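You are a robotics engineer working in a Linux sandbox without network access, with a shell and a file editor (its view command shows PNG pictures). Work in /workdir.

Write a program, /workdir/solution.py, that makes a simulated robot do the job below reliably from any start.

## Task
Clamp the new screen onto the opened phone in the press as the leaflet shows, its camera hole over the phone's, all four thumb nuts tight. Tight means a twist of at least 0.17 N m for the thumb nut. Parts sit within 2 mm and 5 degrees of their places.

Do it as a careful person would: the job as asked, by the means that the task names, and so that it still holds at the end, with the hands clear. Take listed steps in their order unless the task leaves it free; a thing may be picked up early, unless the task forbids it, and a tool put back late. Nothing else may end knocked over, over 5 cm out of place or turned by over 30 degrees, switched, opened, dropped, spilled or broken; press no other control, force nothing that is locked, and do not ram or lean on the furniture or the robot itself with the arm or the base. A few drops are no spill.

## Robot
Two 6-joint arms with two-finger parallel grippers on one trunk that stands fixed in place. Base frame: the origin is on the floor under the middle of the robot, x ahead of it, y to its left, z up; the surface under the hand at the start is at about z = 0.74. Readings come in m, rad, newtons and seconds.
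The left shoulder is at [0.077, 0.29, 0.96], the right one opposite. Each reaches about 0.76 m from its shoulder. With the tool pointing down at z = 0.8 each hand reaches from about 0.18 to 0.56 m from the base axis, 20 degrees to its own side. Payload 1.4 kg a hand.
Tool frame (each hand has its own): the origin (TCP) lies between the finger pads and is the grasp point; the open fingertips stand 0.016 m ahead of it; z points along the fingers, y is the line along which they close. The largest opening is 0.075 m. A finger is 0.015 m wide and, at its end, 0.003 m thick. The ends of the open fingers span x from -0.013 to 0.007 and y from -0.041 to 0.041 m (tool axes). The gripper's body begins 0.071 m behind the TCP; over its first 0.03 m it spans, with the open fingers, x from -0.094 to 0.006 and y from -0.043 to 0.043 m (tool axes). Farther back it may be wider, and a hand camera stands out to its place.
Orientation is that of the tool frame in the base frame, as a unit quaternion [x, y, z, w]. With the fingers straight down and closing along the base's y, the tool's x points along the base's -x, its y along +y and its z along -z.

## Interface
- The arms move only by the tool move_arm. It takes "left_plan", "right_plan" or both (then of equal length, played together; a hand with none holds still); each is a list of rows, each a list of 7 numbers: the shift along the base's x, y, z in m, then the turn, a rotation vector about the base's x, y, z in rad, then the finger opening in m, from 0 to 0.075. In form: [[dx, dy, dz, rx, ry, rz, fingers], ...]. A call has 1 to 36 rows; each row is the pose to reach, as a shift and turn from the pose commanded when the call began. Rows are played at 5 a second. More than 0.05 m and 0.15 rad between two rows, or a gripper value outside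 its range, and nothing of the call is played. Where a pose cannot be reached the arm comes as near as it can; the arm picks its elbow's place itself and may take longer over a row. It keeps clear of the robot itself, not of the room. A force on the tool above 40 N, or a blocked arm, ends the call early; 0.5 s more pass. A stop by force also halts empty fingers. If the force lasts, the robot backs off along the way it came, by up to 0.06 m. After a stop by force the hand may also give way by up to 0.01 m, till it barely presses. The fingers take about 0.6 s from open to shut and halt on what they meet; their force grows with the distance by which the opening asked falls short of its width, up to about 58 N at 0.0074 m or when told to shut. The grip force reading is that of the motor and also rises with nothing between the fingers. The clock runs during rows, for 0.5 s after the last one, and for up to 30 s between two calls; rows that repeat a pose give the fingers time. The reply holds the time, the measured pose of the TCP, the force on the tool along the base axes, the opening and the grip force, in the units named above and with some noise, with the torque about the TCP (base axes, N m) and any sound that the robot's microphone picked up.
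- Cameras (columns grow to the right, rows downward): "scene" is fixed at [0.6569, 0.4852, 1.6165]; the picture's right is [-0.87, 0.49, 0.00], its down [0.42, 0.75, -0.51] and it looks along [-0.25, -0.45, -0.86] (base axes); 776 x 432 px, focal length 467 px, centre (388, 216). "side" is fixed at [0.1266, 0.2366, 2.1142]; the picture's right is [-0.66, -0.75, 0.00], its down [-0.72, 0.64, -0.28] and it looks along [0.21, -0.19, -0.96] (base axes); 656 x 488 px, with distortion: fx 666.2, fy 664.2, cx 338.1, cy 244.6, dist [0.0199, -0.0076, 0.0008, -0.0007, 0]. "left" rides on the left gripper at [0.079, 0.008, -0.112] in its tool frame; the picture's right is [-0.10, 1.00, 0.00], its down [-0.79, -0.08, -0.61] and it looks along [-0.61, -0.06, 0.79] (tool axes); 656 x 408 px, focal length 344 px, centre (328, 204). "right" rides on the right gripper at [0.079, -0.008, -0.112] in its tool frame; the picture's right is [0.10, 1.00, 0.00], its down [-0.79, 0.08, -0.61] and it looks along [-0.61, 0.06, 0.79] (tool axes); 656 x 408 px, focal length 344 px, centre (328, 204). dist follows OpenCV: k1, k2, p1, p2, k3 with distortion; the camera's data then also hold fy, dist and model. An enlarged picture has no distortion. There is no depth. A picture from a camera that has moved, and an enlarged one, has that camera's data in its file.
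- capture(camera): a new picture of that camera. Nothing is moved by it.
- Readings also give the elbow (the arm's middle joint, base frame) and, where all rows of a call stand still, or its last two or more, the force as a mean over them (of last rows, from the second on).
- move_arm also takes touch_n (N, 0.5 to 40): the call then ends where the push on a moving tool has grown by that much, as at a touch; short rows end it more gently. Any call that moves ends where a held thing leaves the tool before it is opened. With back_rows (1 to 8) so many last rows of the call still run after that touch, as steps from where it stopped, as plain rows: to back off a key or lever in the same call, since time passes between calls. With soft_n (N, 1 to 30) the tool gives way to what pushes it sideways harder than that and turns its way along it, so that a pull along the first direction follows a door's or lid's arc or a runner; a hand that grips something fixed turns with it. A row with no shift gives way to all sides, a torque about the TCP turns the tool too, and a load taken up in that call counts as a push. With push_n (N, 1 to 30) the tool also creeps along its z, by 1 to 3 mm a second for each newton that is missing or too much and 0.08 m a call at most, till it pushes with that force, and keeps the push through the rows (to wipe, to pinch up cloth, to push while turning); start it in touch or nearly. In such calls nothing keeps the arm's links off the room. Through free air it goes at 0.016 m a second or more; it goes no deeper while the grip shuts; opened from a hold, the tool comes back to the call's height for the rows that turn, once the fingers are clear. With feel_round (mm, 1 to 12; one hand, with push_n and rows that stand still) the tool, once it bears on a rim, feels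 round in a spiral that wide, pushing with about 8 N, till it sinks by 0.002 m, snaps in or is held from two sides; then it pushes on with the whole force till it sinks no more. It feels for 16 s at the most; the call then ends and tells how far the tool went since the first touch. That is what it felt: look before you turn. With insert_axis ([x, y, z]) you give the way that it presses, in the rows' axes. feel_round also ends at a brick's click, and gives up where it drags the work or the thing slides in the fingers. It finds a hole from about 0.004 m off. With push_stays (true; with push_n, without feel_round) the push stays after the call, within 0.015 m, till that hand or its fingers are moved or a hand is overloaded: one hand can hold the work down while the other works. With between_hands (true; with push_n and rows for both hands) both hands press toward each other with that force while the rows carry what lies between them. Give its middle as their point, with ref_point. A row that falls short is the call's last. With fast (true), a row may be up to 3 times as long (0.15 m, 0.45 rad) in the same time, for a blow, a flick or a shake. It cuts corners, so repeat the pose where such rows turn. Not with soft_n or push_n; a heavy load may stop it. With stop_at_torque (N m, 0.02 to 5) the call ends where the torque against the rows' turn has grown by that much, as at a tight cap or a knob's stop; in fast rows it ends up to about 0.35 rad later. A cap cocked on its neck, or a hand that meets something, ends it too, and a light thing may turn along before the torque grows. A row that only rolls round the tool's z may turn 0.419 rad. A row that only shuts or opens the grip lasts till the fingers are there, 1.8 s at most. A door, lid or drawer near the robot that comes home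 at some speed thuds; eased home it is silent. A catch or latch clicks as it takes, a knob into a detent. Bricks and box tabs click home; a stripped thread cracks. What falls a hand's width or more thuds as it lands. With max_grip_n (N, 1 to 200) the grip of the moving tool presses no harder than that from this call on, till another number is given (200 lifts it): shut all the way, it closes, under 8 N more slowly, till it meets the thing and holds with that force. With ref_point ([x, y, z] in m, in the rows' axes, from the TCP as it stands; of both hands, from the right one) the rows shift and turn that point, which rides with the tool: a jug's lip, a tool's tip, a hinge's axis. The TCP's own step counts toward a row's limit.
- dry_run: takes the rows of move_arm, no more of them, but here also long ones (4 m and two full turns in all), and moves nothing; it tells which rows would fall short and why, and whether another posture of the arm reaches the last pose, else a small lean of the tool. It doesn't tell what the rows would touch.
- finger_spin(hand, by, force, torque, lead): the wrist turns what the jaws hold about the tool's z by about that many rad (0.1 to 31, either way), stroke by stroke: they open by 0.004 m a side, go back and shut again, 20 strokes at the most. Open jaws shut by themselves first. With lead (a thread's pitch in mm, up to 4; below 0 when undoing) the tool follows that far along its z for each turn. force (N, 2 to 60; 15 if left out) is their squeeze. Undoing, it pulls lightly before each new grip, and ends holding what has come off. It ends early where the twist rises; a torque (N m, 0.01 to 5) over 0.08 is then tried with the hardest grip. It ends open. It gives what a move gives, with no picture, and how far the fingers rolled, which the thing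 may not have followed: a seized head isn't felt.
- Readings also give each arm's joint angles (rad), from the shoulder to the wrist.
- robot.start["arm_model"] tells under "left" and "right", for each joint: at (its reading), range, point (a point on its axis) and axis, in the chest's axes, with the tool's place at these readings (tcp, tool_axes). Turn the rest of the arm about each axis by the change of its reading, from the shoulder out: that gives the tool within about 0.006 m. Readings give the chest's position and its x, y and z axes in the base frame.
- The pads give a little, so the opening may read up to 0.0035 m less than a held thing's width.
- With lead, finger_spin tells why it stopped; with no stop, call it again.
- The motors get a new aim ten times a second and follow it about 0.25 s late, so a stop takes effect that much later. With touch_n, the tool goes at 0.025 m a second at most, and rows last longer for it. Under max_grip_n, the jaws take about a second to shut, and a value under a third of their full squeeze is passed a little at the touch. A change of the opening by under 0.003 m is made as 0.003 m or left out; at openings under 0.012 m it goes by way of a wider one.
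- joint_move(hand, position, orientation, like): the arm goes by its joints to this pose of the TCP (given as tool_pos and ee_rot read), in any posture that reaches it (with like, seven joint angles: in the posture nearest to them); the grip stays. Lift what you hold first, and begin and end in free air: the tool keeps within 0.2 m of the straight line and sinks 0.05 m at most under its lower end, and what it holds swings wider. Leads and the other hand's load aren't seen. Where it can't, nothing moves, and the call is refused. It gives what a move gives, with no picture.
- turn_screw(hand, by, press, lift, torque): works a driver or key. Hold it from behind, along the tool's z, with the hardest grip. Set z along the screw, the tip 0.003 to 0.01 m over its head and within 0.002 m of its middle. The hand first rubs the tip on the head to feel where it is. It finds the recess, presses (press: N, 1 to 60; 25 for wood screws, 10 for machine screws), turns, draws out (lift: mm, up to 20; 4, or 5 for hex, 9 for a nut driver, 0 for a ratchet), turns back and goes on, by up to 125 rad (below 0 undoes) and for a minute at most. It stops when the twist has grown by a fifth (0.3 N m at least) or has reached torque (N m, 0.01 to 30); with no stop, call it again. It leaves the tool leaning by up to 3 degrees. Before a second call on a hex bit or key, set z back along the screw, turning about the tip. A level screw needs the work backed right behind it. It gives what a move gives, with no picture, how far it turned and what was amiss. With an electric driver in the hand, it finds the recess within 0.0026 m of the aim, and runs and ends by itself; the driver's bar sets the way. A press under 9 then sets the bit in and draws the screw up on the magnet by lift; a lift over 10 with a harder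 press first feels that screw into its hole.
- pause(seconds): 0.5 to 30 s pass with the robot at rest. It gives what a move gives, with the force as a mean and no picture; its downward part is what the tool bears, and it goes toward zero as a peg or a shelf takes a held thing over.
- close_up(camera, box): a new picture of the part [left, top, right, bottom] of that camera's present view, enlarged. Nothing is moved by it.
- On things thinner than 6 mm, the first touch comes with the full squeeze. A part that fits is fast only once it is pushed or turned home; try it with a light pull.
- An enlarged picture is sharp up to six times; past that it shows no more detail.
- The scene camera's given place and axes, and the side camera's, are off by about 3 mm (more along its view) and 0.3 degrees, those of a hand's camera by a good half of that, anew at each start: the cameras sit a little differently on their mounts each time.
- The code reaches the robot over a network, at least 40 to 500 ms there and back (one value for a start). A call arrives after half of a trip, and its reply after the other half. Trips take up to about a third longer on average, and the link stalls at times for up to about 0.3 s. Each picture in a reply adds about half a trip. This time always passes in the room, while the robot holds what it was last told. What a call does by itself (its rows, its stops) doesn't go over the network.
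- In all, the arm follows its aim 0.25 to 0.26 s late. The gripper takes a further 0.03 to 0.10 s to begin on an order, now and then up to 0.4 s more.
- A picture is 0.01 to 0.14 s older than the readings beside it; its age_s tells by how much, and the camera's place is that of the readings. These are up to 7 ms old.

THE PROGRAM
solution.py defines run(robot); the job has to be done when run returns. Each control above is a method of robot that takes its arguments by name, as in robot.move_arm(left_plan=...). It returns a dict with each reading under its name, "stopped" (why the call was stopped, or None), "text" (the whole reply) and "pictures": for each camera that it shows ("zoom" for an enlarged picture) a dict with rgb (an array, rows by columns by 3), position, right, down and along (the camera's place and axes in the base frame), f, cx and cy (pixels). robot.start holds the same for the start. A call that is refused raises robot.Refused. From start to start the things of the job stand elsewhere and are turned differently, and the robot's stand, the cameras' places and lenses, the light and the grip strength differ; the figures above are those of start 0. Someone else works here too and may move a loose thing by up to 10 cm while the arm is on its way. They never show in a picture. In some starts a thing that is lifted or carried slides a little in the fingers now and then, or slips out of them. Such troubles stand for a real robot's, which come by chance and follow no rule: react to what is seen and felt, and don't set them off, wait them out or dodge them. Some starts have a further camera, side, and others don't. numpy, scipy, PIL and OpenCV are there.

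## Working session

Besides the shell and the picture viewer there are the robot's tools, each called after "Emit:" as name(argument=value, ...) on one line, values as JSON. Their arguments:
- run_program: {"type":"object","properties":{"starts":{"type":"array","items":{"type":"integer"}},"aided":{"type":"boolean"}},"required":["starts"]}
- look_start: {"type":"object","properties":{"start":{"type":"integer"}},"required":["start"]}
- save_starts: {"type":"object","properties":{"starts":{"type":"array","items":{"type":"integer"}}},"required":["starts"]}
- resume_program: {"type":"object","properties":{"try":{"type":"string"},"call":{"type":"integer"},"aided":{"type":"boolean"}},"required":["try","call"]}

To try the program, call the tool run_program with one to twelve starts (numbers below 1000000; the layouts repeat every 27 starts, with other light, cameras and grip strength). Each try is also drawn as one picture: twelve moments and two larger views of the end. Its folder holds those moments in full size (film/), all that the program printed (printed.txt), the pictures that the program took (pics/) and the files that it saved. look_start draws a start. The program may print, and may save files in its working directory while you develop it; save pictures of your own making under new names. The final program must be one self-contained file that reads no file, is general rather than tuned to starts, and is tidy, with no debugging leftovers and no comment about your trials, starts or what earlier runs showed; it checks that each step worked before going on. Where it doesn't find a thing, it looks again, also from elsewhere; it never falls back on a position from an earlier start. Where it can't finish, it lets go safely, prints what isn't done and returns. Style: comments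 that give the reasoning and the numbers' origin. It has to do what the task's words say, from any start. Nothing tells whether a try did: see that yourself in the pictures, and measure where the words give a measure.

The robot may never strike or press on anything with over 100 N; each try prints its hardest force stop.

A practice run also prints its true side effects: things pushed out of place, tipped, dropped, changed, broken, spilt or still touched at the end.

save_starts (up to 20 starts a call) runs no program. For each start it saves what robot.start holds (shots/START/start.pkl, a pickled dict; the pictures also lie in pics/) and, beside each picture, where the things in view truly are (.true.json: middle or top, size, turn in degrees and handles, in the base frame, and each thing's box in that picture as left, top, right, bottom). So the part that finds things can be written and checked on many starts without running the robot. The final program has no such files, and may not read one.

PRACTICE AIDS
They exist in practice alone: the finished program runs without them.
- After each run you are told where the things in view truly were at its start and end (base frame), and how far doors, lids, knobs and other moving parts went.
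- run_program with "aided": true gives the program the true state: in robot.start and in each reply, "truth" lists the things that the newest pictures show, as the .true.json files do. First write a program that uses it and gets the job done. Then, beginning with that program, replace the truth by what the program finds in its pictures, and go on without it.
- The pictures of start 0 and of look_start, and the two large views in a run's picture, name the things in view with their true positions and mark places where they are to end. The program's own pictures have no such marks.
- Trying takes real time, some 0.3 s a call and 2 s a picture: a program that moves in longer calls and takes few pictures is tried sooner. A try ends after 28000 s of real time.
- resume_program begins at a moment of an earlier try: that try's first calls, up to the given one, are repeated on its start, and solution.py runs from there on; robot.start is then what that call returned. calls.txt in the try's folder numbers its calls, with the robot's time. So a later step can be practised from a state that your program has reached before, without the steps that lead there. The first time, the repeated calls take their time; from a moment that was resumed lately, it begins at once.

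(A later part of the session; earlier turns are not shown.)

Emit:
run_program(starts=[216,217,220,223,225,229,230,233,234,235], aided=true)

```text
start 216: the program ran to its end; ended at 1574 s after 978 calls; force stops 0; side effects: none; picture: runs/054_start216/film.png
truly, at the start (base frame, m): red press pad middle [0.515, -0.192, 0.748], turned -95.0 degrees; gold opened phone middle [0.535, 0.25, 0.748], turned -84.0 degrees; white-rimmed screen middle [0.53, 0.26, 0.754], turned -175.0 degrees; clear press plate middle [0.525, -0.085, 0.762], turned -95.0 degrees; thumb nut middle [0.426, -0.033, 0.751], turned -95.0 degrees; thumb nut middle [0.421, -0.085, 0.751], turned -95.0 degrees; thumb nut middle [0.416, -0.137, 0.751], turned -95.0 degrees; thumb nut middle [0.411, -0.188, 0.751], turned -95.0 degrees; screen press bed middle [0.51, 0.09, 0.769], turned -90.0 degrees; blue parts tray middle [0.497, -0.118, 0.745], turned -95.0 degrees; blue parts tray middle [0.53, 0.296, 0.745], turned -84.0 degrees
truly, at the end (base frame, m): red press pad middle [0.51, 0.09, 0.758], turned -90.0 degrees; gold opened phone middle [0.509, 0.09, 0.766], turned -90.0 degrees; white-rimmed screen middle [0.51, 0.09, 0.772], turned -90.0 degrees; clear press plate middle [0.509, 0.091, 0.792], turned -90.0 degrees; thumb nut middle [0.552, 0.04, 0.793], turned -110.0 degrees; thumb nut middle [0.552, 0.14, 0.793], turned -127.0 degrees; thumb nut middle [0.468, 0.04, 0.793], turned -111.0 degrees; thumb nut middle [0.468, 0.14, 0.793], turned -86.0 degrees; blue parts tray middle [0.53, 0.296, 0.745], turned -84.0 degrees
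The screen is clamped on; all four nuts hold against 0.3 N m.

start 217: the program ran to its end; ended at 1457 s after 962 calls; force stops 0; side effects: none; picture: runs/054_start217/film.png
truly, at the start (base frame, m): red press pad middle [0.513, -0.33, 0.748], turned -90.0 degrees; gold opened phone middle [0.525, 0.112, 0.748], turned -96.0 degrees; white-rimmed screen middle [0.476, 0.198, 0.753], turned -24.0 degrees; clear press plate middle [0.514, -0.222, 0.762], turned -90.0 degrees; thumb nut middle [0.41, -0.179, 0.751], turned -90.0 degrees; thumb nut middle [0.41, -0.231, 0.751], turned -90.0 degrees; thumb nut middle [0.41, -0.283, 0.751], turned -90.0 degrees; thumb nut middle [0.409, -0.335, 0.751], turned -90.0 degrees; blue parts tray middle [0.489, -0.257, 0.745], turned -90.0 degrees; screen press bed middle [0.51, -0.06, 0.769], turned -90.0 degrees; blue parts tray middle [0.53, 0.158, 0.745], turned -96.0 degrees
truly, at the end (base frame, m): red press pad middle [0.51, -0.06, 0.758], turned -90.0 degrees; gold opened phone middle [0.51, -0.06, 0.766], turned -90.0 degrees; white-rimmed screen middle [0.51, -0.06, 0.772], turned -90.0 degrees; clear press plate middle [0.509, -0.06, 0.792], turned -90.0 degrees; thumb nut middle [0.552, -0.01, 0.793], turned -142.0 degrees; thumb nut middle [0.468, -0.01, 0.793], turned -106.0 degrees; thumb nut middle [0.468, -0.11, 0.793], turned -99.0 degrees; thumb nut middle [0.552, -0.11, 0.793], turned -92.0 degrees; blue parts tray middle [0.489, -0.257, 0.745], turned -90.0 degrees
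The screen is clamped on; all four nuts hold against 0.3 N m.

start 220: the program ran to its end; ended at 624 s after 364 calls; force stops 0; side effects: none; picture: runs/054_start220/film.png
truly, at the start (base frame, m): red press pad middle [0.526, -0.24, 0.748], turned -84.0 degrees; gold opened phone middle [0.477, 0.195, 0.748], turned -93.0 degrees; white-rimmed screen middle [0.446, 0.247, 0.754], turned -159.0 degrees; clear press plate middle [0.514, -0.133, 0.762], turned -84.0 degrees; thumb nut middle [0.407, -0.102, 0.751], turned -84.0 degrees; thumb nut middle [0.412, -0.154, 0.751], turned -84.0 degrees; thumb nut middle [0.418, -0.206, 0.751], turned -84.0 degrees; thumb nut middle [0.423, -0.257, 0.751], turned -84.0 degrees; blue parts tray middle [0.494, -0.171, 0.745], turned -84.0 degrees; screen press bed middle [0.51, 0.04, 0.769], turned -90.0 degrees; blue parts tray middle [0.479, 0.241, 0.745], turned -93.0 degrees
truly, at the end (base frame, m): red press pad middle [0.51, 0.04, 0.758], turned -90.0 degrees; gold opened phone middle [0.51, 0.04, 0.766], turned -90.0 degrees; white-rimmed screen middle [0.218, 0.14, 0.742], turned 171.0 degrees; clear press plate middle [0.515, -0.133, 0.762], turned -84.0 degrees; thumb nut middle [0.407, -0.102, 0.751], turned -84.0 degrees; thumb nut middle [0.412, -0.154, 0.751], turned -84.0 degrees; thumb nut middle [0.418, -0.206, 0.751], turned -84.0 degrees; thumb nut middle [0.423, -0.257, 0.751], turned -84.0 degrees; blue parts tray middle [0.479, 0.241, 0.745], turned -93.0 degrees
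Trouble in laying in the screen: the left camera does not show the screen where it was.
Trouble in laying in the screen: no arm can bring the screen to its place.
Trouble in laying in the screen: no arm can bring the screen to its place.
Trouble in laying in the screen: no arm can bring the screen to its place.
Trouble in laying in the screen: no arm can bring the screen to its place.
Trouble in laying in the screen: no arm can bring the screen to its place.
Trouble in laying in the screen: no arm can bring the screen to its place.
Not done: laying in the screen, laying in the plate, setting on nut 1, setting on nut 2, setting on nut 3, setting on nut 4, running down nut 1, running down nut 2, running down nut 3, running down nut 4, tightening nut 1, tightening nut 2, tightening nut 3, tightening nut 4.

start 223: the program ran to its end; ended at 1732 s after 1047 calls; force stops 0; side effects: none; picture: runs/054_start223/film.png
truly, at the start (base frame, m): red press pad middle [0.514, -0.283, 0.748], turned -93.0 degrees; gold opened phone middle [0.52, 0.166, 0.748], turned -85.0 degrees; white-rimmed screen middle [0.474, 0.178, 0.754], turned -130.0 degrees; clear press plate middle [0.52, -0.175, 0.762], turned -93.0 degrees; thumb nut middle [0.418, -0.128, 0.751], turned -93.0 degrees; thumb nut middle [0.416, -0.18, 0.751], turned -93.0 degrees; thumb nut middle [0.413, -0.231, 0.751], turned -93.0 degrees; thumb nut middle [0.41, -0.283, 0.751], turned -93.0 degrees; blue parts tray middle [0.493, -0.21, 0.745], turned -93.0 degrees; screen press bed middle [0.51, -0.01, 0.769], turned -90.0 degrees; blue parts tray middle [0.516, 0.212, 0.745], turned -85.0 degrees
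truly, at the end (base frame, m): red press pad middle [0.51, -0.011, 0.758], turned -90.0 degrees; gold opened phone middle [0.51, -0.01, 0.766], turned -90.0 degrees; white-rimmed screen middle [0.51, -0.01, 0.772], turned -90.0 degrees; clear press plate middle [0.509, -0.01, 0.792], turned -90.0 degrees; thumb nut middle [0.552, 0.04, 0.793], turned -148.0 degrees; thumb nut middle [0.468, -0.06, 0.793], turned -117.0 degrees; thumb nut middle [0.552, -0.06, 0.793], turned -111.0 degrees; thumb nut middle [0.468, 0.04, 0.793], turned -107.0 degrees; blue parts tray middle [0.493, -0.21, 0.745], turned -93.0 degrees
Trouble in laying in the phone: the left arm stopped: stopped in row 3 (left hand): the held thing left the tool; the commanded pose is now the measured one.
The screen is clamped on; all four nuts hold against 0.3 N m.

start 225: the program ran to its end; ended at 1673 s after 1061 calls; force stops 0; side effects: none; picture: runs/054_start225/film.png
truly, at the start (base frame, m): red press pad middle [0.568, -0.282, 0.748], turned -91.0 degrees; gold opened phone middle [0.588, 0.173, 0.748], turned -90.0 degrees; white-rimmed screen middle [0.567, 0.257, 0.753], turned -135.0 degrees; clear press plate middle [0.57, -0.174, 0.762], turned -91.0 degrees; thumb nut middle [0.466, -0.13, 0.751], turned -91.0 degrees; thumb nut middle [0.466, -0.182, 0.751], turned -91.0 degrees; thumb nut middle [0.465, -0.234, 0.751], turned -91.0 degrees; thumb nut middle [0.464, -0.286, 0.751], turned -91.0 degrees; screen press bed middle [0.56, -0.01, 0.769], turned -90.0 degrees; blue parts tray middle [0.588, 0.219, 0.745], turned -90.0 degrees; blue parts tray middle [0.544, -0.209, 0.745], turned -91.0 degrees
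truly, at the end (base frame, m): red press pad middle [0.56, -0.01, 0.758], turned -90.0 degrees; gold opened phone middle [0.56, -0.01, 0.766], turned -90.0 degrees; white-rimmed screen middle [0.56, -0.01, 0.772], turned -90.0 degrees; clear press plate middle [0.56, -0.01, 0.792], turned -90.0 degrees; thumb nut middle [0.518, -0.06, 0.793], turned -110.0 degrees; thumb nut middle [0.602, 0.04, 0.793], turned -138.0 degrees; thumb nut middle [0.518, 0.04, 0.793], turned -106.0 degrees; thumb nut middle [0.602, -0.06, 0.793], turned -104.0 degrees
The screen is clamped on; all four nuts hold against 0.3 N m.

start 229: the program ran to its end; ended at 2142 s after 1294 calls; force stops 0; side effects: none; picture: runs/054_start229/film.png
truly, at the start (base frame, m): red press pad middle [0.611, -0.236, 0.748], turned -89.0 degrees; gold opened phone middle [0.586, 0.225, 0.748], turned -102.0 degrees; white-rimmed screen middle [0.541, 0.328, 0.752], turned 123.0 degrees; clear press plate middle [0.61, -0.128, 0.762], turned -89.0 degrees; thumb nut middle [0.505, -0.087, 0.751], turned -89.0 degrees; thumb nut middle [0.506, -0.139, 0.751], turned -89.0 degrees; thumb nut middle [0.506, -0.191, 0.751], turned -89.0 degrees; thumb nut middle [0.507, -0.243, 0.751], turned -89.0 degrees; screen press bed middle [0.61, 0.04, 0.769], turned -90.0 degrees; blue parts tray middle [0.595, 0.27, 0.745], turned -102.0 degrees; blue parts tray middle [0.585, -0.165, 0.745], turned -89.0 degrees
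truly, at the end (base frame, m): red press pad middle [0.609, 0.04, 0.758], turned 90.0 degrees; gold opened phone middle [0.609, 0.04, 0.766], turned -90.0 degrees; white-rimmed screen middle [0.609, 0.04, 0.772], turned -90.0 degrees; clear press plate middle [0.61, 0.04, 0.792], turned -90.0 degrees; thumb nut middle [0.567, -0.01, 0.793], turned -127.0 degrees; thumb nut middle [0.651, -0.01, 0.793], turned -96.0 degrees; thumb nut middle [0.651, 0.09, 0.793], turned -121.0 degrees; thumb nut middle [0.567, 0.09, 0.793], turned -166.0 degrees
The screen is clamped on; all four nuts hold against 0.3 N m.

start 230: the program ran to its end; ended at 1718 s after 1102 calls; force stops 0; side effects: none; picture: runs/054_start230/film.png
truly, at the start (base frame, m): red press pad middle [0.584, -0.292, 0.748], turned -92.0 degrees; gold opened phone middle [0.53, 0.181, 0.748], turned -96.0 degrees; white-rimmed screen middle [0.489, 0.24, 0.754], turned -52.0 degrees; clear press plate middle [0.588, -0.184, 0.762], turned -92.0 degrees; thumb nut middle [0.486, -0.138, 0.751], turned -92.0 degrees; thumb nut middle [0.484, -0.19, 0.751], turned -92.0 degrees; thumb nut middle [0.482, -0.242, 0.751], turned -92.0 degrees; thumb nut middle [0.479, -0.294, 0.751], turned -92.0 degrees; screen press bed middle [0.56, -0.01, 0.769], turned -90.0 degrees; blue parts tray middle [0.534, 0.226, 0.745], turned -96.0 degrees
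truly, at the end (base frame, m): red press pad middle [0.56, -0.011, 0.758], turned -90.0 degrees; gold opened phone middle [0.559, -0.01, 0.766], turned -90.0 degrees; white-rimmed screen middle [0.56, -0.01, 0.772], turned -90.0 degrees; clear press plate middle [0.56, -0.01, 0.792], turned -90.0 degrees; thumb nut middle [0.602, 0.04, 0.793], turned -137.0 degrees; thumb nut middle [0.601, -0.06, 0.793], turned -111.0 degrees; thumb nut middle [0.517, -0.06, 0.793], turned -102.0 degrees; thumb nut middle [0.518, 0.04, 0.793], turned -110.0 degrees
Trouble in setting on nut 3: the right arm stopped: stopped in row 6 (right hand): the held thing left the tool; the commanded pose is now the measured one.
The screen is clamped on; all four nuts hold against 0.3 N m.

start 233: the program ran to its end; ended at 2130 s after 1124 calls; force stops 0; side effects: none; picture: runs/054_start233/film.png
truly, at the start (base frame, m): red press pad middle [0.578, -0.287, 0.748], turned -89.0 degrees; gold opened phone middle [0.532, 0.198, 0.748], turned -73.0 degrees; white-rimmed screen middle [0.523, 0.251, 0.754], turned -85.0 degrees; clear press plate middle [0.575, -0.179, 0.762], turned -89.0 degrees; thumb nut middle [0.47, -0.14, 0.751], turned -89.0 degrees; thumb nut middle [0.471, -0.192, 0.751], turned -89.0 degrees; thumb nut middle [0.473, -0.244, 0.751], turned -89.0 degrees; thumb nut middle [0.474, -0.296, 0.751], turned -89.0 degrees; blue parts tray middle [0.551, -0.216, 0.745], turned -89.0 degrees; blue parts tray middle [0.519, 0.242, 0.745], turned -73.0 degrees; screen press bed middle [0.56, -0.01, 0.769], turned -90.0 degrees
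truly, at the end (base frame, m): red press pad middle [0.56, -0.01, 0.758], turned -90.0 degrees; gold opened phone middle [0.56, -0.01, 0.766], turned -90.0 degrees; white-rimmed screen middle [0.559, -0.01, 0.772], turned -90.0 degrees; clear press plate middle [0.559, -0.01, 0.792], turned -90.0 degrees; thumb nut middle [0.518, 0.04, 0.793], turned -135.0 degrees; thumb nut middle [0.602, -0.06, 0.793], turned -118.0 degrees; thumb nut middle [0.518, -0.06, 0.793], turned -102.0 degrees; thumb nut middle [0.602, 0.04, 0.793], turned -111.0 degrees; blue parts tray middle [0.519, 0.242, 0.745], turned -73.0 degrees
The screen is clamped on; all four nuts hold against 0.3 N m.

start 234: the program ran to its end; ended at 1676 s after 1026 calls; force stops 0; side effects: none; picture: runs/054_start234/film.png
truly, at the start (base frame, m): red press pad middle [0.581, -0.394, 0.748], turned -78.0 degrees; gold opened phone middle [0.543, 0.078, 0.748], turned -84.0 degrees; white-rimmed screen middle [0.506, 0.093, 0.754], turned 104.0 degrees; clear press plate middle [0.559, -0.288, 0.762], turned -78.0 degrees; thumb nut middle [0.449, -0.268, 0.751], turned -78.0 degrees; thumb nut middle [0.459, -0.319, 0.751], turned -78.0 degrees; thumb nut middle [0.47, -0.37, 0.751], turned -78.0 degrees; thumb nut middle [0.48, -0.421, 0.751], turned -78.0 degrees; blue parts tray middle [0.539, 0.124, 0.745], turned -84.0 degrees; screen press bed middle [0.56, -0.11, 0.769], turned -90.0 degrees; blue parts tray middle [0.542, -0.328, 0.745], turned -78.0 degrees
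truly, at the end (base frame, m): red press pad middle [0.56, -0.111, 0.758], turned -90.0 degrees; gold opened phone middle [0.56, -0.11, 0.766], turned -90.0 degrees; white-rimmed screen middle [0.56, -0.11, 0.772], turned -90.0 degrees; clear press plate middle [0.56, -0.11, 0.792], turned -90.0 degrees; thumb nut middle [0.518, -0.06, 0.793], turned -90.0 degrees; thumb nut middle [0.602, -0.16, 0.793], turned -105.0 degrees; thumb nut middle [0.602, -0.06, 0.793], turned -101.0 degrees; thumb nut middle [0.518, -0.16, 0.793], turned -85.0 degrees; blue parts tray middle [0.542, -0.328, 0.745], turned -78.0 degrees
The screen is clamped on; all four nuts hold against 0.3 N m.

start 235: the program ran to its end; ended at 2084 s after 1155 calls; force stops 0; side effects: none; picture: runs/054_start235/film.png
truly, at the start (base frame, m): red press pad middle [0.521, -0.247, 0.748], turned -99.0 degrees; gold opened phone middle [0.461, 0.221, 0.748], turned -89.0 degrees; white-rimmed screen middle [0.476, 0.246, 0.754], turned -42.0 degrees; clear press plate middle [0.538, -0.14, 0.762], turned -99.0 degrees; thumb nut middle [0.441, -0.083, 0.751], turned -99.0 degrees; thumb nut middle [0.433, -0.134, 0.751], turned -99.0 degrees; thumb nut middle [0.426, -0.185, 0.751], turned -99.0 degrees; thumb nut middle [0.418, -0.237, 0.751], turned -99.0 degrees; blue parts tray middle [0.508, -0.172, 0.745], turned -99.0 degrees; screen press bed middle [0.51, 0.04, 0.769], turned -90.0 degrees; blue parts tray middle [0.461, 0.267, 0.745], turned -89.0 degrees
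truly, at the end (base frame, m): red press pad middle [0.509, 0.04, 0.758], turned -90.0 degrees; gold opened phone middle [0.509, 0.041, 0.766], turned -90.0 degrees; white-rimmed screen middle [0.508, 0.041, 0.772], turned -90.0 degrees; clear press plate middle [0.508, 0.041, 0.792], turned -90.0 degrees; thumb nut middle [0.467, -0.01, 0.793], turned -104.0 degrees; thumb nut middle [0.55, 0.091, 0.793], turned 154.0 degrees; thumb nut middle [0.551, -0.009, 0.793], turned -115.0 degrees; thumb nut middle [0.466, 0.09, 0.793], turned -116.0 degrees; blue parts tray middle [0.461, 0.268, 0.745], turned -89.0 degrees
Trouble in laying in the screen: the left camera does not show the screen where it was.
Trouble in setting on nut 1: the left arm stopped: stopped in row 6 (left hand): the held thing left the tool; the commanded pose is now the measured one.
The screen is clamped on; all four nuts hold against 0.3 N m.
```

```bash
cd /workdir && ls && ls runs | tail -15 && wc -l src/*.py && grep POST runs/054_*/log.txt | head -60
```

```text
__pycache__
dev
pics
runs
shots
solution.py
src
start0
053_start198
053_start200
053_start202
053_start205
053_start207
054_start216
054_start217
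054_start220
054_start223
054_start225
054_start229
054_start230
054_start233
054_start234
054_start235
    88 src/a_geometry.py
   138 src/b_models.py
   338 src/c_vision.py
   263 src/d_arm.py
   265 src/e_bench.py
   208 src/f_plans.py
   350 src/g_job.py
   166 src/h_job.py
  1816 total
runs/054_start216/log.txt:[2459|937|1519s] POST nut 4 [(0.17, 3, True, 4.0), (0.3, 2, True, 4.0)]
runs/054_start216/log.txt:[2515|971|1561s] POST nut 2 [(0.17, 5, True, 0.0), (0.3, 5, True, 0.0)]
runs/054_start217/log.txt:[2340|920|1405s] POST nut 4 [(0.17, 1, True, -2.0), (0.3, 13, True, 2.0)]
runs/054_start217/log.txt:[2393|955|1444s] POST nut 2 [(0.17, 1, True, 4.0), (0.3, 2, True, 3.0)]
runs/054_start223/log.txt:[2676|1007|1672s] POST nut 4 [(0.17, 2, True, -1.0), (0.3, 8, True, 0.0)]
runs/054_start223/log.txt:[2738|1041|1720s] POST nut 2 [(0.17, 1, True, 1.0), (0.3, 2, True, 4.0)]
runs/054_start225/log.txt:[2580|1017|1609s] POST nut 4 [(0.17, 2, True, -1.0), (0.3, 7, True, 0.0)]
runs/054_start225/log.txt:[2651|1054|1658s] POST nut 2 [(0.17, 6, True, 0.0), (0.3, 7, True, 0.0)]
runs/054_start229/log.txt:[3529|1252|2075s] POST nut 4 [(0.17, 1, True, 2.0), (0.3, 30, np.False_, 30.0)]
runs/054_start229/log.txt:[3624|1287|2127s] POST nut 2 [(0.17, 2, True, 3.0), (0.3, 2, True, 2.0)]
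runs/054_start230/log.txt:[2620|1060|1656s] POST nut 4 [(0.17, 2, True, 0.0), (0.3, 13, True, 6.0)]
runs/054_start230/log.txt:[2683|1095|1704s] POST nut 2 [(0.17, 1, True, 2.0), (0.3, 2, True, 2.0)]
runs/054_start233/log.txt:[3341|1081|2054s] POST nut 4 [(0.17, 3, True, -2.0), (0.3, 9, True, 0.0)]
runs/054_start233/log.txt:[3426|1118|2115s] POST nut 2 [(0.17, 1, True, 1.0), (0.3, 2, True, 1.0)]
runs/054_start234/log.txt:[2641|985|1618s] POST nut 4 [(0.17, 2, True, 0.0), (0.3, 20, True, 3.0)]
runs/054_start234/log.txt:[2704|1019|1662s] POST nut 2 [(0.17, 3, True, -1.0), (0.3, 6, True, 1.0)]
runs/054_start235/log.txt:[3190|1115|2014s] POST nut 4 [(0.17, 1, True, 0.0), (0.3, 20, True, 4.0)]
runs/054_start235/log.txt:[3259|1149|2071s] POST nut 2 [(0.17, 11, True, 2.0), (0.3, 11, True, 0.0)]
```

```bash
cd /workdir && cat src/f_plans.py
```

```text
# -------------------------------------------------------------------------------------------------- planning

def grasp_pose(lean, along, tip):
    """The tool over a part: its fingertips `along` from the middle, their lowest corner `tip` above the underside."""
    return Pose([along - 10 * MM * np.sin(lean), 0, tip + FINGERTIP * np.cos(lean) + HALF_TIP * abs(np.sin(lean))],
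                leaning(0, lean))


class Hold:
    """How a kind of part is taken by its sides (sizes in mm, force in N).

    The press is too far off for fingers that point straight down, so they lean, and keep that lean while they
    hold the part.  Each grasp has a cost, since a strong lean gives a poor view and an end gives a poor hold."""

    def __init__(self, kind, width, height, tip, shifts, force):
        self.width, self.height, self.tip, self.shifts, self.force = width * MM, height * MM, tip * MM, shifts, force
        self.skin = skin([solid for solid in MODELS[kind] if solid.hard], 6 * MM)
        self.turns = [flat(0, 0, 0, yaw) for yaw in np.arange(0, 2 * np.pi - 1e-6, PERIOD[kind] or 15 * DEG)]
        choices = [(flip, lean, along) for flip in ((0, np.pi) if len(self.turns) == 1 else (0,))
                   for lean in range(0, 50, 4) for along in shifts]
        self.grasps = [flat(0, 0, 0, flip) @ grasp_pose(lean * DEG, along * MM, tip * MM)
                       for flip, lean, along in choices]
        self.costs = np.array([(lean / 36) ** 4 + (along / 43) ** 2 for _, lean, along in choices])

    def fits(self, opening):
        """Whether shut fingers are on the part's sides; the pads give by up to 3.5 mm."""
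        return -4.5 * MM < opening - self.width < 1.5 * MM


LEANS = np.arange(-32, 45, 4) * DEG         # beyond these the gripper's body or its camera would meet the table
SHIFTS = (-36, -24, -12, 0, 12, 24)         # of the fingertips along a flat part, so that they can keep off the studs
# Flat parts are taken with the fingertips flush with their undersides, the plate by its handle.  The forces are
# about half of the hardest grip: many times a part's weight, yet the pad is squeezed by only 2.5 mm.
HOLDS = {'pad': Hold('pad', 59.6, 8, 0, SHIFTS, 25),
         'phone': Hold('phone', 59, 9, 0, SHIFTS, 30),
         'screen': Hold('screen', 59.9, 3, 0, SHIFTS, 30),
         'plate': Hold('plate', 13.7, 36, 18, (-12, 0), 40),
         'nut': Hold('nut', 23.6, 15, 2.5, (0,), 25)}
ROOMS = {2 * MM: 2.5, 5 * MM: .7, 8 * MM: .2, 12 * MM: 0}      # free space beside the fingers, and its cost
REGRASP = 1.5                                                  # the cost of setting a part down on the way
# All costs are on the scale of Arm.strain: 0 is ideal, 1 is awkward, 3 is just possible.


def gap(points, things, limit=15 * MM):
    """How near the points come to the things, if nearer than `limit`."""
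    least = limit
    for thing in things:
        local = thing.pose.inv()(points)
        local = local[((local > thing.low - limit) & (local < thing.high + limit)).all(1)]
        for solid in thing.solids if len(local) else ():
            near = local[((local > solid.low - least) & (local < solid.high + least)).all(1)]
            if solid.hard and len(near):
                least = min(least, solid.distance(near).min())
    return least


def room_at(tool, hold, others):
    """The free space beside each finger; none if the hand is in the way of something.

    The fingertips are meant to end on what the part lies on, so they are tried a little higher, the more so
    where they close on a slope; and 3 mm farther ahead and back, since the camera judges that direction worst."""
    free, ahead = 0, np.cross(tool.R[:, 1], [0, 0, 3 * MM])
    others = [other for other in others if 'tray' not in other.kind]        # pick() feels its way past their rims
    if tool(BODY_SKIN)[:, 2].min() > TABLE + RIM + 3 * MM:
        for room in ROOMS:
            points = tool.raised(2 * MM + abs(tool.R[2, 1]) * (room + 3 * MM))(hand_skin(hold.width + 2 * room))
            if gap(np.vstack([points + ahead, points - ahead]), others, MM) <= 0:
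                break
            free = room
    return free


class Stop:
    """The best way for an arm to take or leave a part at `pose` with a grasp, among the part's alike `turns`."""

    def __init__(self, arm, hold, grasp, pose, others, turns=None):
        self.cost = np.inf
        options = [(arm.effort(pose @ alike @ grasp), alike) for alike in turns or hold.turns]
        for strain, alike in sorted(options, key=lambda option: option[0]):
            if strain < self.cost:
                room = room_at(pose @ alike @ grasp, hold, others)
                if room and strain + ROOMS[room] < self.cost:
                    self.cost, self.pose = strain + ROOMS[room], pose @ alike
                    self.opening = hold.width + room        # half of the room inside the fingers, half outside


def mat_spots(bench, period):
    """Poses on the free mat, which lies 0.13 to 0.38 m before the bed, turned by up to `period`."""
    return [flat(bench.bed.pose.p[0] - back, y, TABLE, yaw) for back in (.20, .24, .28)
            for y in np.arange(-.30, .31, .06) for yaw in np.arange(0, period or 1e-6, 20 * DEG)]


def plan_relief(bench, arm, kind, grasp, attitude=Pose()):
    """The best Stop on the mat for a part that an arm holds with a grasp and is to leave in an attitude."""
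    hold, others = HOLDS[kind], bench.resting()
    attitude = attitude.raised(-attitude(hold.skin)[:, 2].min())
    poses = [spot @ flat(0, 0, 0, yaw) @ attitude
             for spot in mat_spots(bench, 0) for yaw in np.arange(0, 360, 20) * DEG]
    tools = [pose @ grasp for pose in poses]
    costs = np.array([arm.strain(tool) + np.linalg.norm(tool.p - arm.pose.p) for tool in tools])
    if attitude.tilt > 45 * DEG:            # it will have to be turned further from there, which takes a strong lean
        costs += np.max([[arm.strain(Pose(tool.p, leaning(tool.heading, lean))) for tool in tools]
                         for lean in LEANS[[0, -1]]], 0)
    for k in np.argsort(costs):
        if costs[k] < np.inf and gap(poses[k](hold.skin), others, .03) > .025:
            stop = Stop(arm, hold, grasp, poses[k], others, [Pose()])
            if stop.cost < np.inf:
                return stop
    raise Trouble(f'there is no room to put the {kind} down')


def askew_grasps(thing):
    """Grasps for a part that leans or has tumbled, each with its cost.

    The fingers close across it as usual, but slope a fifth less than it does.  That takes the upper finger
    well past the edge even if the ground stops the lower one."""
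    hold, gripped = HOLDS[thing.kind], thing.solids[0]
    for yaw in np.arange(0, 360, 15 if thing.kind == 'nut' else 180) * DEG:
        pose = thing.pose @ flat(0, 0, 0, yaw)
        slope = np.arcsin(pose.R[2, 1])
        axes = turn([0, 0, pose.heading]) @ turn([.8 * slope, 0, 0])
        depth = min(gripped.high[2] - gripped.centre[2], 5 * MM) + .1 * abs(slope) * hold.width
        for along in hold.shifts if thing.kind != 'nut' or abs(slope) < 8 * DEG else ():
            frame = Pose(pose([along * MM, 0, gripped.centre[2]]) - depth * axes[:, 2], axes)
            for lean in LEANS:
                yield thing.pose.inv() @ frame @ grasp_pose(lean, 0, 0), (along / 43) ** 2 + (lean - .2) ** 2


def plan_righting(bench, thing):
    """The arm, grasp and two Stops that lay a part that is askew on the mat, as nearly upright as one move can.

    It turns by the difference between two leans, 76 degrees at the most, and settles the last 15 by itself.
    So a nut that is upside down is first laid on its side."""
    hold, others = HOLDS[thing.kind], [other for other in bench.things if other is not thing]
    rests = {0: 0, 90 * DEG: 5, 180 * DEG: 10} if thing.kind == 'nut' else {0: 0}       # tilts at rest, and their costs
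    ways = []
    for grasp, cost in askew_grasps(thing):
        attitudes = [Pose(R=leaning(0, lean) @ grasp.R.T) for lean in LEANS]
        ends = [(worse + 4 * abs(attitude.tilt - tilt), attitude) for attitude in attitudes
                for tilt, worse in rests.items() if abs(attitude.tilt - tilt) < 20 * DEG]
        for arm in bench.arms if ends else ():
            start = Stop(arm, hold, grasp, thing.pose, others, [Pose()])
            end_cost, attitude = min(ends, key=lambda end: end[0])
            ways.append((cost + start.cost + end_cost, arm, grasp, start, attitude))
    if all(way[0] == np.inf for way in ways):
        raise Trouble(f'no hand gets at the fallen {thing.kind}')
    _, arm, grasp, start, attitude = ways[np.argmin([way[0] for way in ways] + bench.whims(len(ways)))]
    return arm, grasp, start, plan_relief(bench, arm, thing.kind, grasp, attitude)


def plan(bench, thing, goal, aside=False):
    """The first move of the cheapest way to bring a thing to `goal`: the arm, the grasp, and its two Stops.

    Where no arm can do it in one move, or the thing has to go `aside` first, the way leads over the mat."""
    hold, others = HOLDS[thing.kind], [other for other in bench.things if other is not thing]
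    ways = [(arm, grasp) for arm in bench.arms for grasp in hold.grasps]
    starts = [Stop(arm, hold, grasp, thing.pose, others) for arm, grasp in ways]
    ends = [Stop(arm, hold, grasp, goal, others) for arm, grasp in ways]
    own = np.tile(hold.costs, 2) + bench.whims(len(ways))
    start, end = (np.array([stop.cost for stop in stops]) for stops in (starts, ends))
    spots = mat_spots(bench, PERIOD[thing.kind])
    lying = [[spot @ alike for alike in hold.turns] for spot in spots]
    p, R = np.array([[pose.p for pose in row] for row in lying]), np.array([[pose.R for pose in row] for row in lying])
    strains = np.array([arm.strain(Pose(p + R @ grasp.p, R @ grasp.R)).min(1) for arm, grasp in ways])
    strains[strains > 1] = np.inf           # there the readings' error is not yet known
    detour = np.array([np.linalg.norm(spot.p - thing.pose.p) + np.linalg.norm(spot.p - goal.p) for spot in spots])
    while True:
        # What it costs to finish from each spot: first in one move, then in one or two.
        rest = (strains + (own + end)[:, None]).min(0) + REGRASP + detour
        rest = np.minimum(rest, (strains + (own + (strains + rest).min(1))[:, None]).min(0) + REGRASP + detour)
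        totals = np.c_[strains + rest, end + (np.inf if aside else 0)] + (own + start)[:, None]
        way, spot = np.unravel_index(totals.argmin(), totals.shape)
        if totals[way, spot] == np.inf:
            raise Trouble(f'no arm can bring the {thing.kind} to its place')
        arm, grasp = ways[way]
        if spot == len(spots):
            return arm, grasp, starts[way], ends[way], True
        stop = Stop(arm, hold, grasp, spots[spot], others)
        if stop.cost < np.inf and gap(stop.pose(hold.skin), others, .03) > .025:
            return arm, grasp, starts[way], stop, False
        strains[:, spot] = np.inf


STROKE_OPENING = 37 * MM                    # between two strokes the fingers clear a nut by 6.5 mm a side
EASY = 1.5                                  # the most strain in a stroke; it leaves 6 mm of reach to spare
HEADINGS = np.arange(176, -177, -8) * DEG   # clockwise, as seen from above


def plan_strokes(bench, nut, longest):
    """The arm, grasp and first and last heading for a stroke that turns a nut on its stud, up to `longest` degrees."""
    others, points, strokes = [other for other in bench.things if other is not nut], hand_skin(STROKE_OPENING), []
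    for arm in bench.arms:
        for lean in range(0, 50, 4):
            grasp, run = grasp_pose(lean * DEG, 0, 3.5 * MM), []
            for heading in HEADINGS:
                tool = flat(*nut.seat.p[:2], TABLE + NUT_DOWN, heading) @ grasp
                strain = arm.effort(tool)
                if strain < EASY and gap(tool(points), others, 3 * MM) > 2.5 * MM:
                    run = run[-(longest // 8):] + [(heading, strain)]
                    headings, strains = np.array(run).T
                    strokes.append((len(run) - 2 * (lean / 36) ** 4 - strains.max(), arm, grasp, headings[0], heading))
                else:
                    run = []
    if not any(first - last > 20 * DEG for *_, first, last in strokes):
        raise Trouble('no arm can turn a nut')
    return max(strokes, key=lambda stroke: stroke[0])[1:]
```

```bash
cd /workdir && cat src/h_job.py && cat dev/post.py
```

```text
# --------------------------------------------------------------------------------------------------- the job

TRIES = 7                                   # for each step
# One nut alone would only tip the plate, so all four first go down to a quarter of a turn short of it.
NUT_NEAR = NUT_DOWN + .25 * MM


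class Job(Handler):
    def __init__(self, robot):
        super().__init__(robot)
        self.unsighted = list(self.arms)
        self.unproved = list(range(len(STUDS)))         # the studs whose nuts are not yet known to be tight
        # What a step may fail with; a fit to a useless picture can break down with a ValueError.
        self.mishaps = Trouble, robot.Refused, ValueError

    def stud(self, k):
        return self.bed.pose @ Pose([*np.array(STUDS[k]) * MM, NUT_SET_ON])

    def nut_on(self, k):
        return next((nut for nut in self.seated('nut') if np.linalg.norm(nut.seat.p - self.stud(k).p) < .02), None)

    def steps(self):
        """What remains to be done, in the leaflet's order: words, method and argument."""
        nuts = list(enumerate(map(self.nut_on, range(len(STUDS)))))
        return ([(f'sighting in the {arm.hand} hand', self.sight_in, arm) for arm in self.unsighted]
                + [(f'righting the {thing.kind}', self.right, thing) for thing in self.things if thing.askew]
                + [(f'laying in the {kind}', self.stack, kind) for kind in LEVELS if not self.seated(kind)]
                + [(f'setting on nut {k + 1}', self.set_on, k) for k, nut in nuts if not nut]
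                + [(f'running down nut {k + 1}', self.run_down, nut) for k, nut in nuts
                   if not nut or nut.seat.p[2] > TABLE + NUT_NEAR + .1 * MM]
                + [(f'tightening nut {k + 1}', self.tighten, k) for k in self.unproved])

    def clear_hands(self):
        for arm in self.arms:
            self.let_go(arm)
            self.park(arm)

    def take_stock(self):
        """Finds anew all that is not in the press: with the scene camera, and what that misses from the hands."""
        self.clear_hands()
        view, handled = self.scene_view(), self.handled
        self.handled, self.hunches = None, []
        if handled:
            self.upset.add(handled.kind)
        if self.all('bed'):
            self.follow_bed(view)
        former = [thing for thing in self.things
                  if not thing.seat or thing is handled and not self.is_seated(view, thing)]
        self.things = [thing for thing in self.things if thing not in former]
        self.survey(view)
        self.recall([thing for thing in former if thing is not handled])
        # From 0.22 m up the hands' cameras cover the table ahead of each arm, the strip nearest to it, and both sides.
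        for ahead, heading, lean in [(.24, 0, 0), (.18, 0, -10 * DEG), (.24, -35 * DEG, 0), (.24, 35 * DEG, 0)]:
            for arm in self.arms:
                if self.missing():
                    log('scout', self.missing())  #dev
                    self.take_turn(arm)
                    place = arm.base * [1, 1, 0] + [ahead, -.1 * arm.side, TABLE + .22]
                    self.travel(arm, Pose(place, leaning(heading, lean)))
                    self.look(arm)
                    self.survey(self.scene_view())
                    self.survey(self.hand_view(arm))
        self.trust(0)
        self.recall(former)
        for k in range(len(STUDS) if self.seated('plate') else 0):
            for nut in self.all('nut'):             # lying beside the stud, a nut would be 15 mm off
                if not nut.seat and np.linalg.norm((nut.pose.p - self.stud(k).p)[:2]) < 10 * MM:
                    nut.pose = nut.seat = self.stud(k)
        log('stock', *['%s %s' % (t.kind, pp(t.pose)) for t in self.things if not t.seat and 'tray' not in t.kind])  #dev

    def recall(self, former):
        """What is hidden now is taken to be where it was last seen; the hand looks before it touches it."""
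        for thing in former:
            if thing.kind in self.missing() and all(np.linalg.norm(thing.pose.p - other.pose.p) > .02
                                                    for other in self.all(thing.kind)):
                self.things.append(thing)

    def sight_in(self, arm):
        """Learns where the hand's camera sits and how far off the readings are over the bed."""
        self.calibrate(arm)
        self.study(arm, self.bed)
        self.unsighted.remove(arm)

    def right(self, thing):
        """Lays a part that has fallen askew on the mat."""
        arm, grasp, start, end = self.planned(plan_righting, thing)
        log('right', thing.kind, pp(thing.pose), arm.hand, 'tool', pp(thing.pose @ grasp), 'c %.1f o%.0f' % (start.cost, start.opening / MM), '->', pp(end.pose), 'tool', pp(end.pose @ grasp), '%.1f' % end.cost)  #dev
        self.pick(arm, thing, grasp, start)
        self.put_down(arm, end)
        self.take_stock()

    def stack(self, kind):
        if kind == 'phone':
            # The screen starts on the phone or beside it.  From the mat it can be taken with the fingertips flush.
            screen = self.loose('screen')
            if gap(screen.pose(HOLDS['screen'].skin), self.all('phone tray') + self.all('phone')) < 12 * MM:
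                self.bring(screen, self.bed.pose.raised(LEVELS['screen']), aside=True)
                self.take_stock()
        self.bring(self.loose(kind), self.bed.pose.raised(LEVELS[kind]))

    def set_on(self, k):
        self.bring(self.loose('nut'), self.stud(k))

    def run_down(self, nut):
        """Spins a nut down its six turns, in long, brisk strokes."""
        spanner, total = Spanner(self, nut, 160), 0
        while nut.seat.p[2] > TABLE + NUT_NEAR + .05 * MM:
            if total > 20 * np.pi or spanner.strokes > 100:
                raise Trouble('a nut does not go down its stud')
            total += spanner.stroke(2 * np.pi * (nut.seat.p[2] - TABLE - NUT_NEAR) / PITCH, brisk=True)[0]
        spanner.leave()

    def tighten(self, k):
        """Turns a nut in slow strokes till it has held against TWIST twice running, with a new grip in between."""
        spanner, total, holds = Spanner(self, self.nut_on(k), 72), 0, 0
        while holds < 2:
            if spanner.strokes > 15:
                raise Trouble('a nut does not get tight')
            angle, held = spanner.stroke(np.inf if holds == 0 else 30 * DEG, brisk=False)
            total, holds = total + angle, holds + 1 if held else 0
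        spanner.leave()
        log('tight', k, 'after %.0f' % (total / DEG), [(t['yaw'], t['foot_top_z'][0]) for t in _truth[0] if 'nut' in t['name']])  #dev
        self.unproved.remove(k)
        # Up to 15 degrees of a stroke only wind the arm up.  If there was more, the nut has pressed the stack down
        # further, which may have eased the others.
        if total > 30 * DEG:
            self.unproved = [(k + later) % len(STUDS) for later in range(1, len(STUDS))]

    def work(self):
        """Does the next step till none is left.  After a mishap all is looked at anew, and the step is repeated."""
        tries, muddled = Counter(), True
        self.survey(self.scene_view())      # parked arms may hide what shows now
        while self.steps() and tries[self.steps()[0][0]] < TRIES:
            words = self.steps()[0][0]
            self.failures = tries[words]
            tries[words] += 1
            try:
                if muddled:
                    self.take_stock()
                words, method, argument = self.steps()[0]
                log('STEP', words)  #dev
                method(argument)
                self.handled, muddled = None, False
                dump(self, words.replace(' ', '_'))  #dev
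            except self.mishaps as trouble:
                log('TROUBLE')  #dev
                print(f'Trouble in {words}: {trouble}.')
                muddled = True


def run(robot):
    job = Job(robot)
    job.work()
    for _ in range(3):
        try:
            job.clear_hands()
            break
        except job.mishaps as trouble:
            print(f'Trouble in clearing the hands: {trouble}.')
    left = [words for words, _, _ in job.steps()]
    if left:
        print(f'Not done: {", ".join(left)}.')
    else:
        print(f'The screen is clamped on; all four nuts hold against {TWIST} N m.')
# after the job: what does each nut hold?
_work=Job.work
def work(s):
    global TWIST
    _work(s)
    if s.steps(): return
    for k in (3,1):
        S=Spanner(s,s.nut_on(k),72); out=[]
        for tw in (.17,.3):
            TWIST=tw; S.gauge(); y0=float(nut_yaw(S.nut).split()[1]); a,h=S.stroke(30*DEG,False); S.swing(S.first,True); S.gauge(); out.append((tw,round(a/DEG),h,(y0-float(nut_yaw(S.nut).split()[1])+90)%360-90))
        log('POST nut',k+1,out); S.leave()
Job.work=work
```

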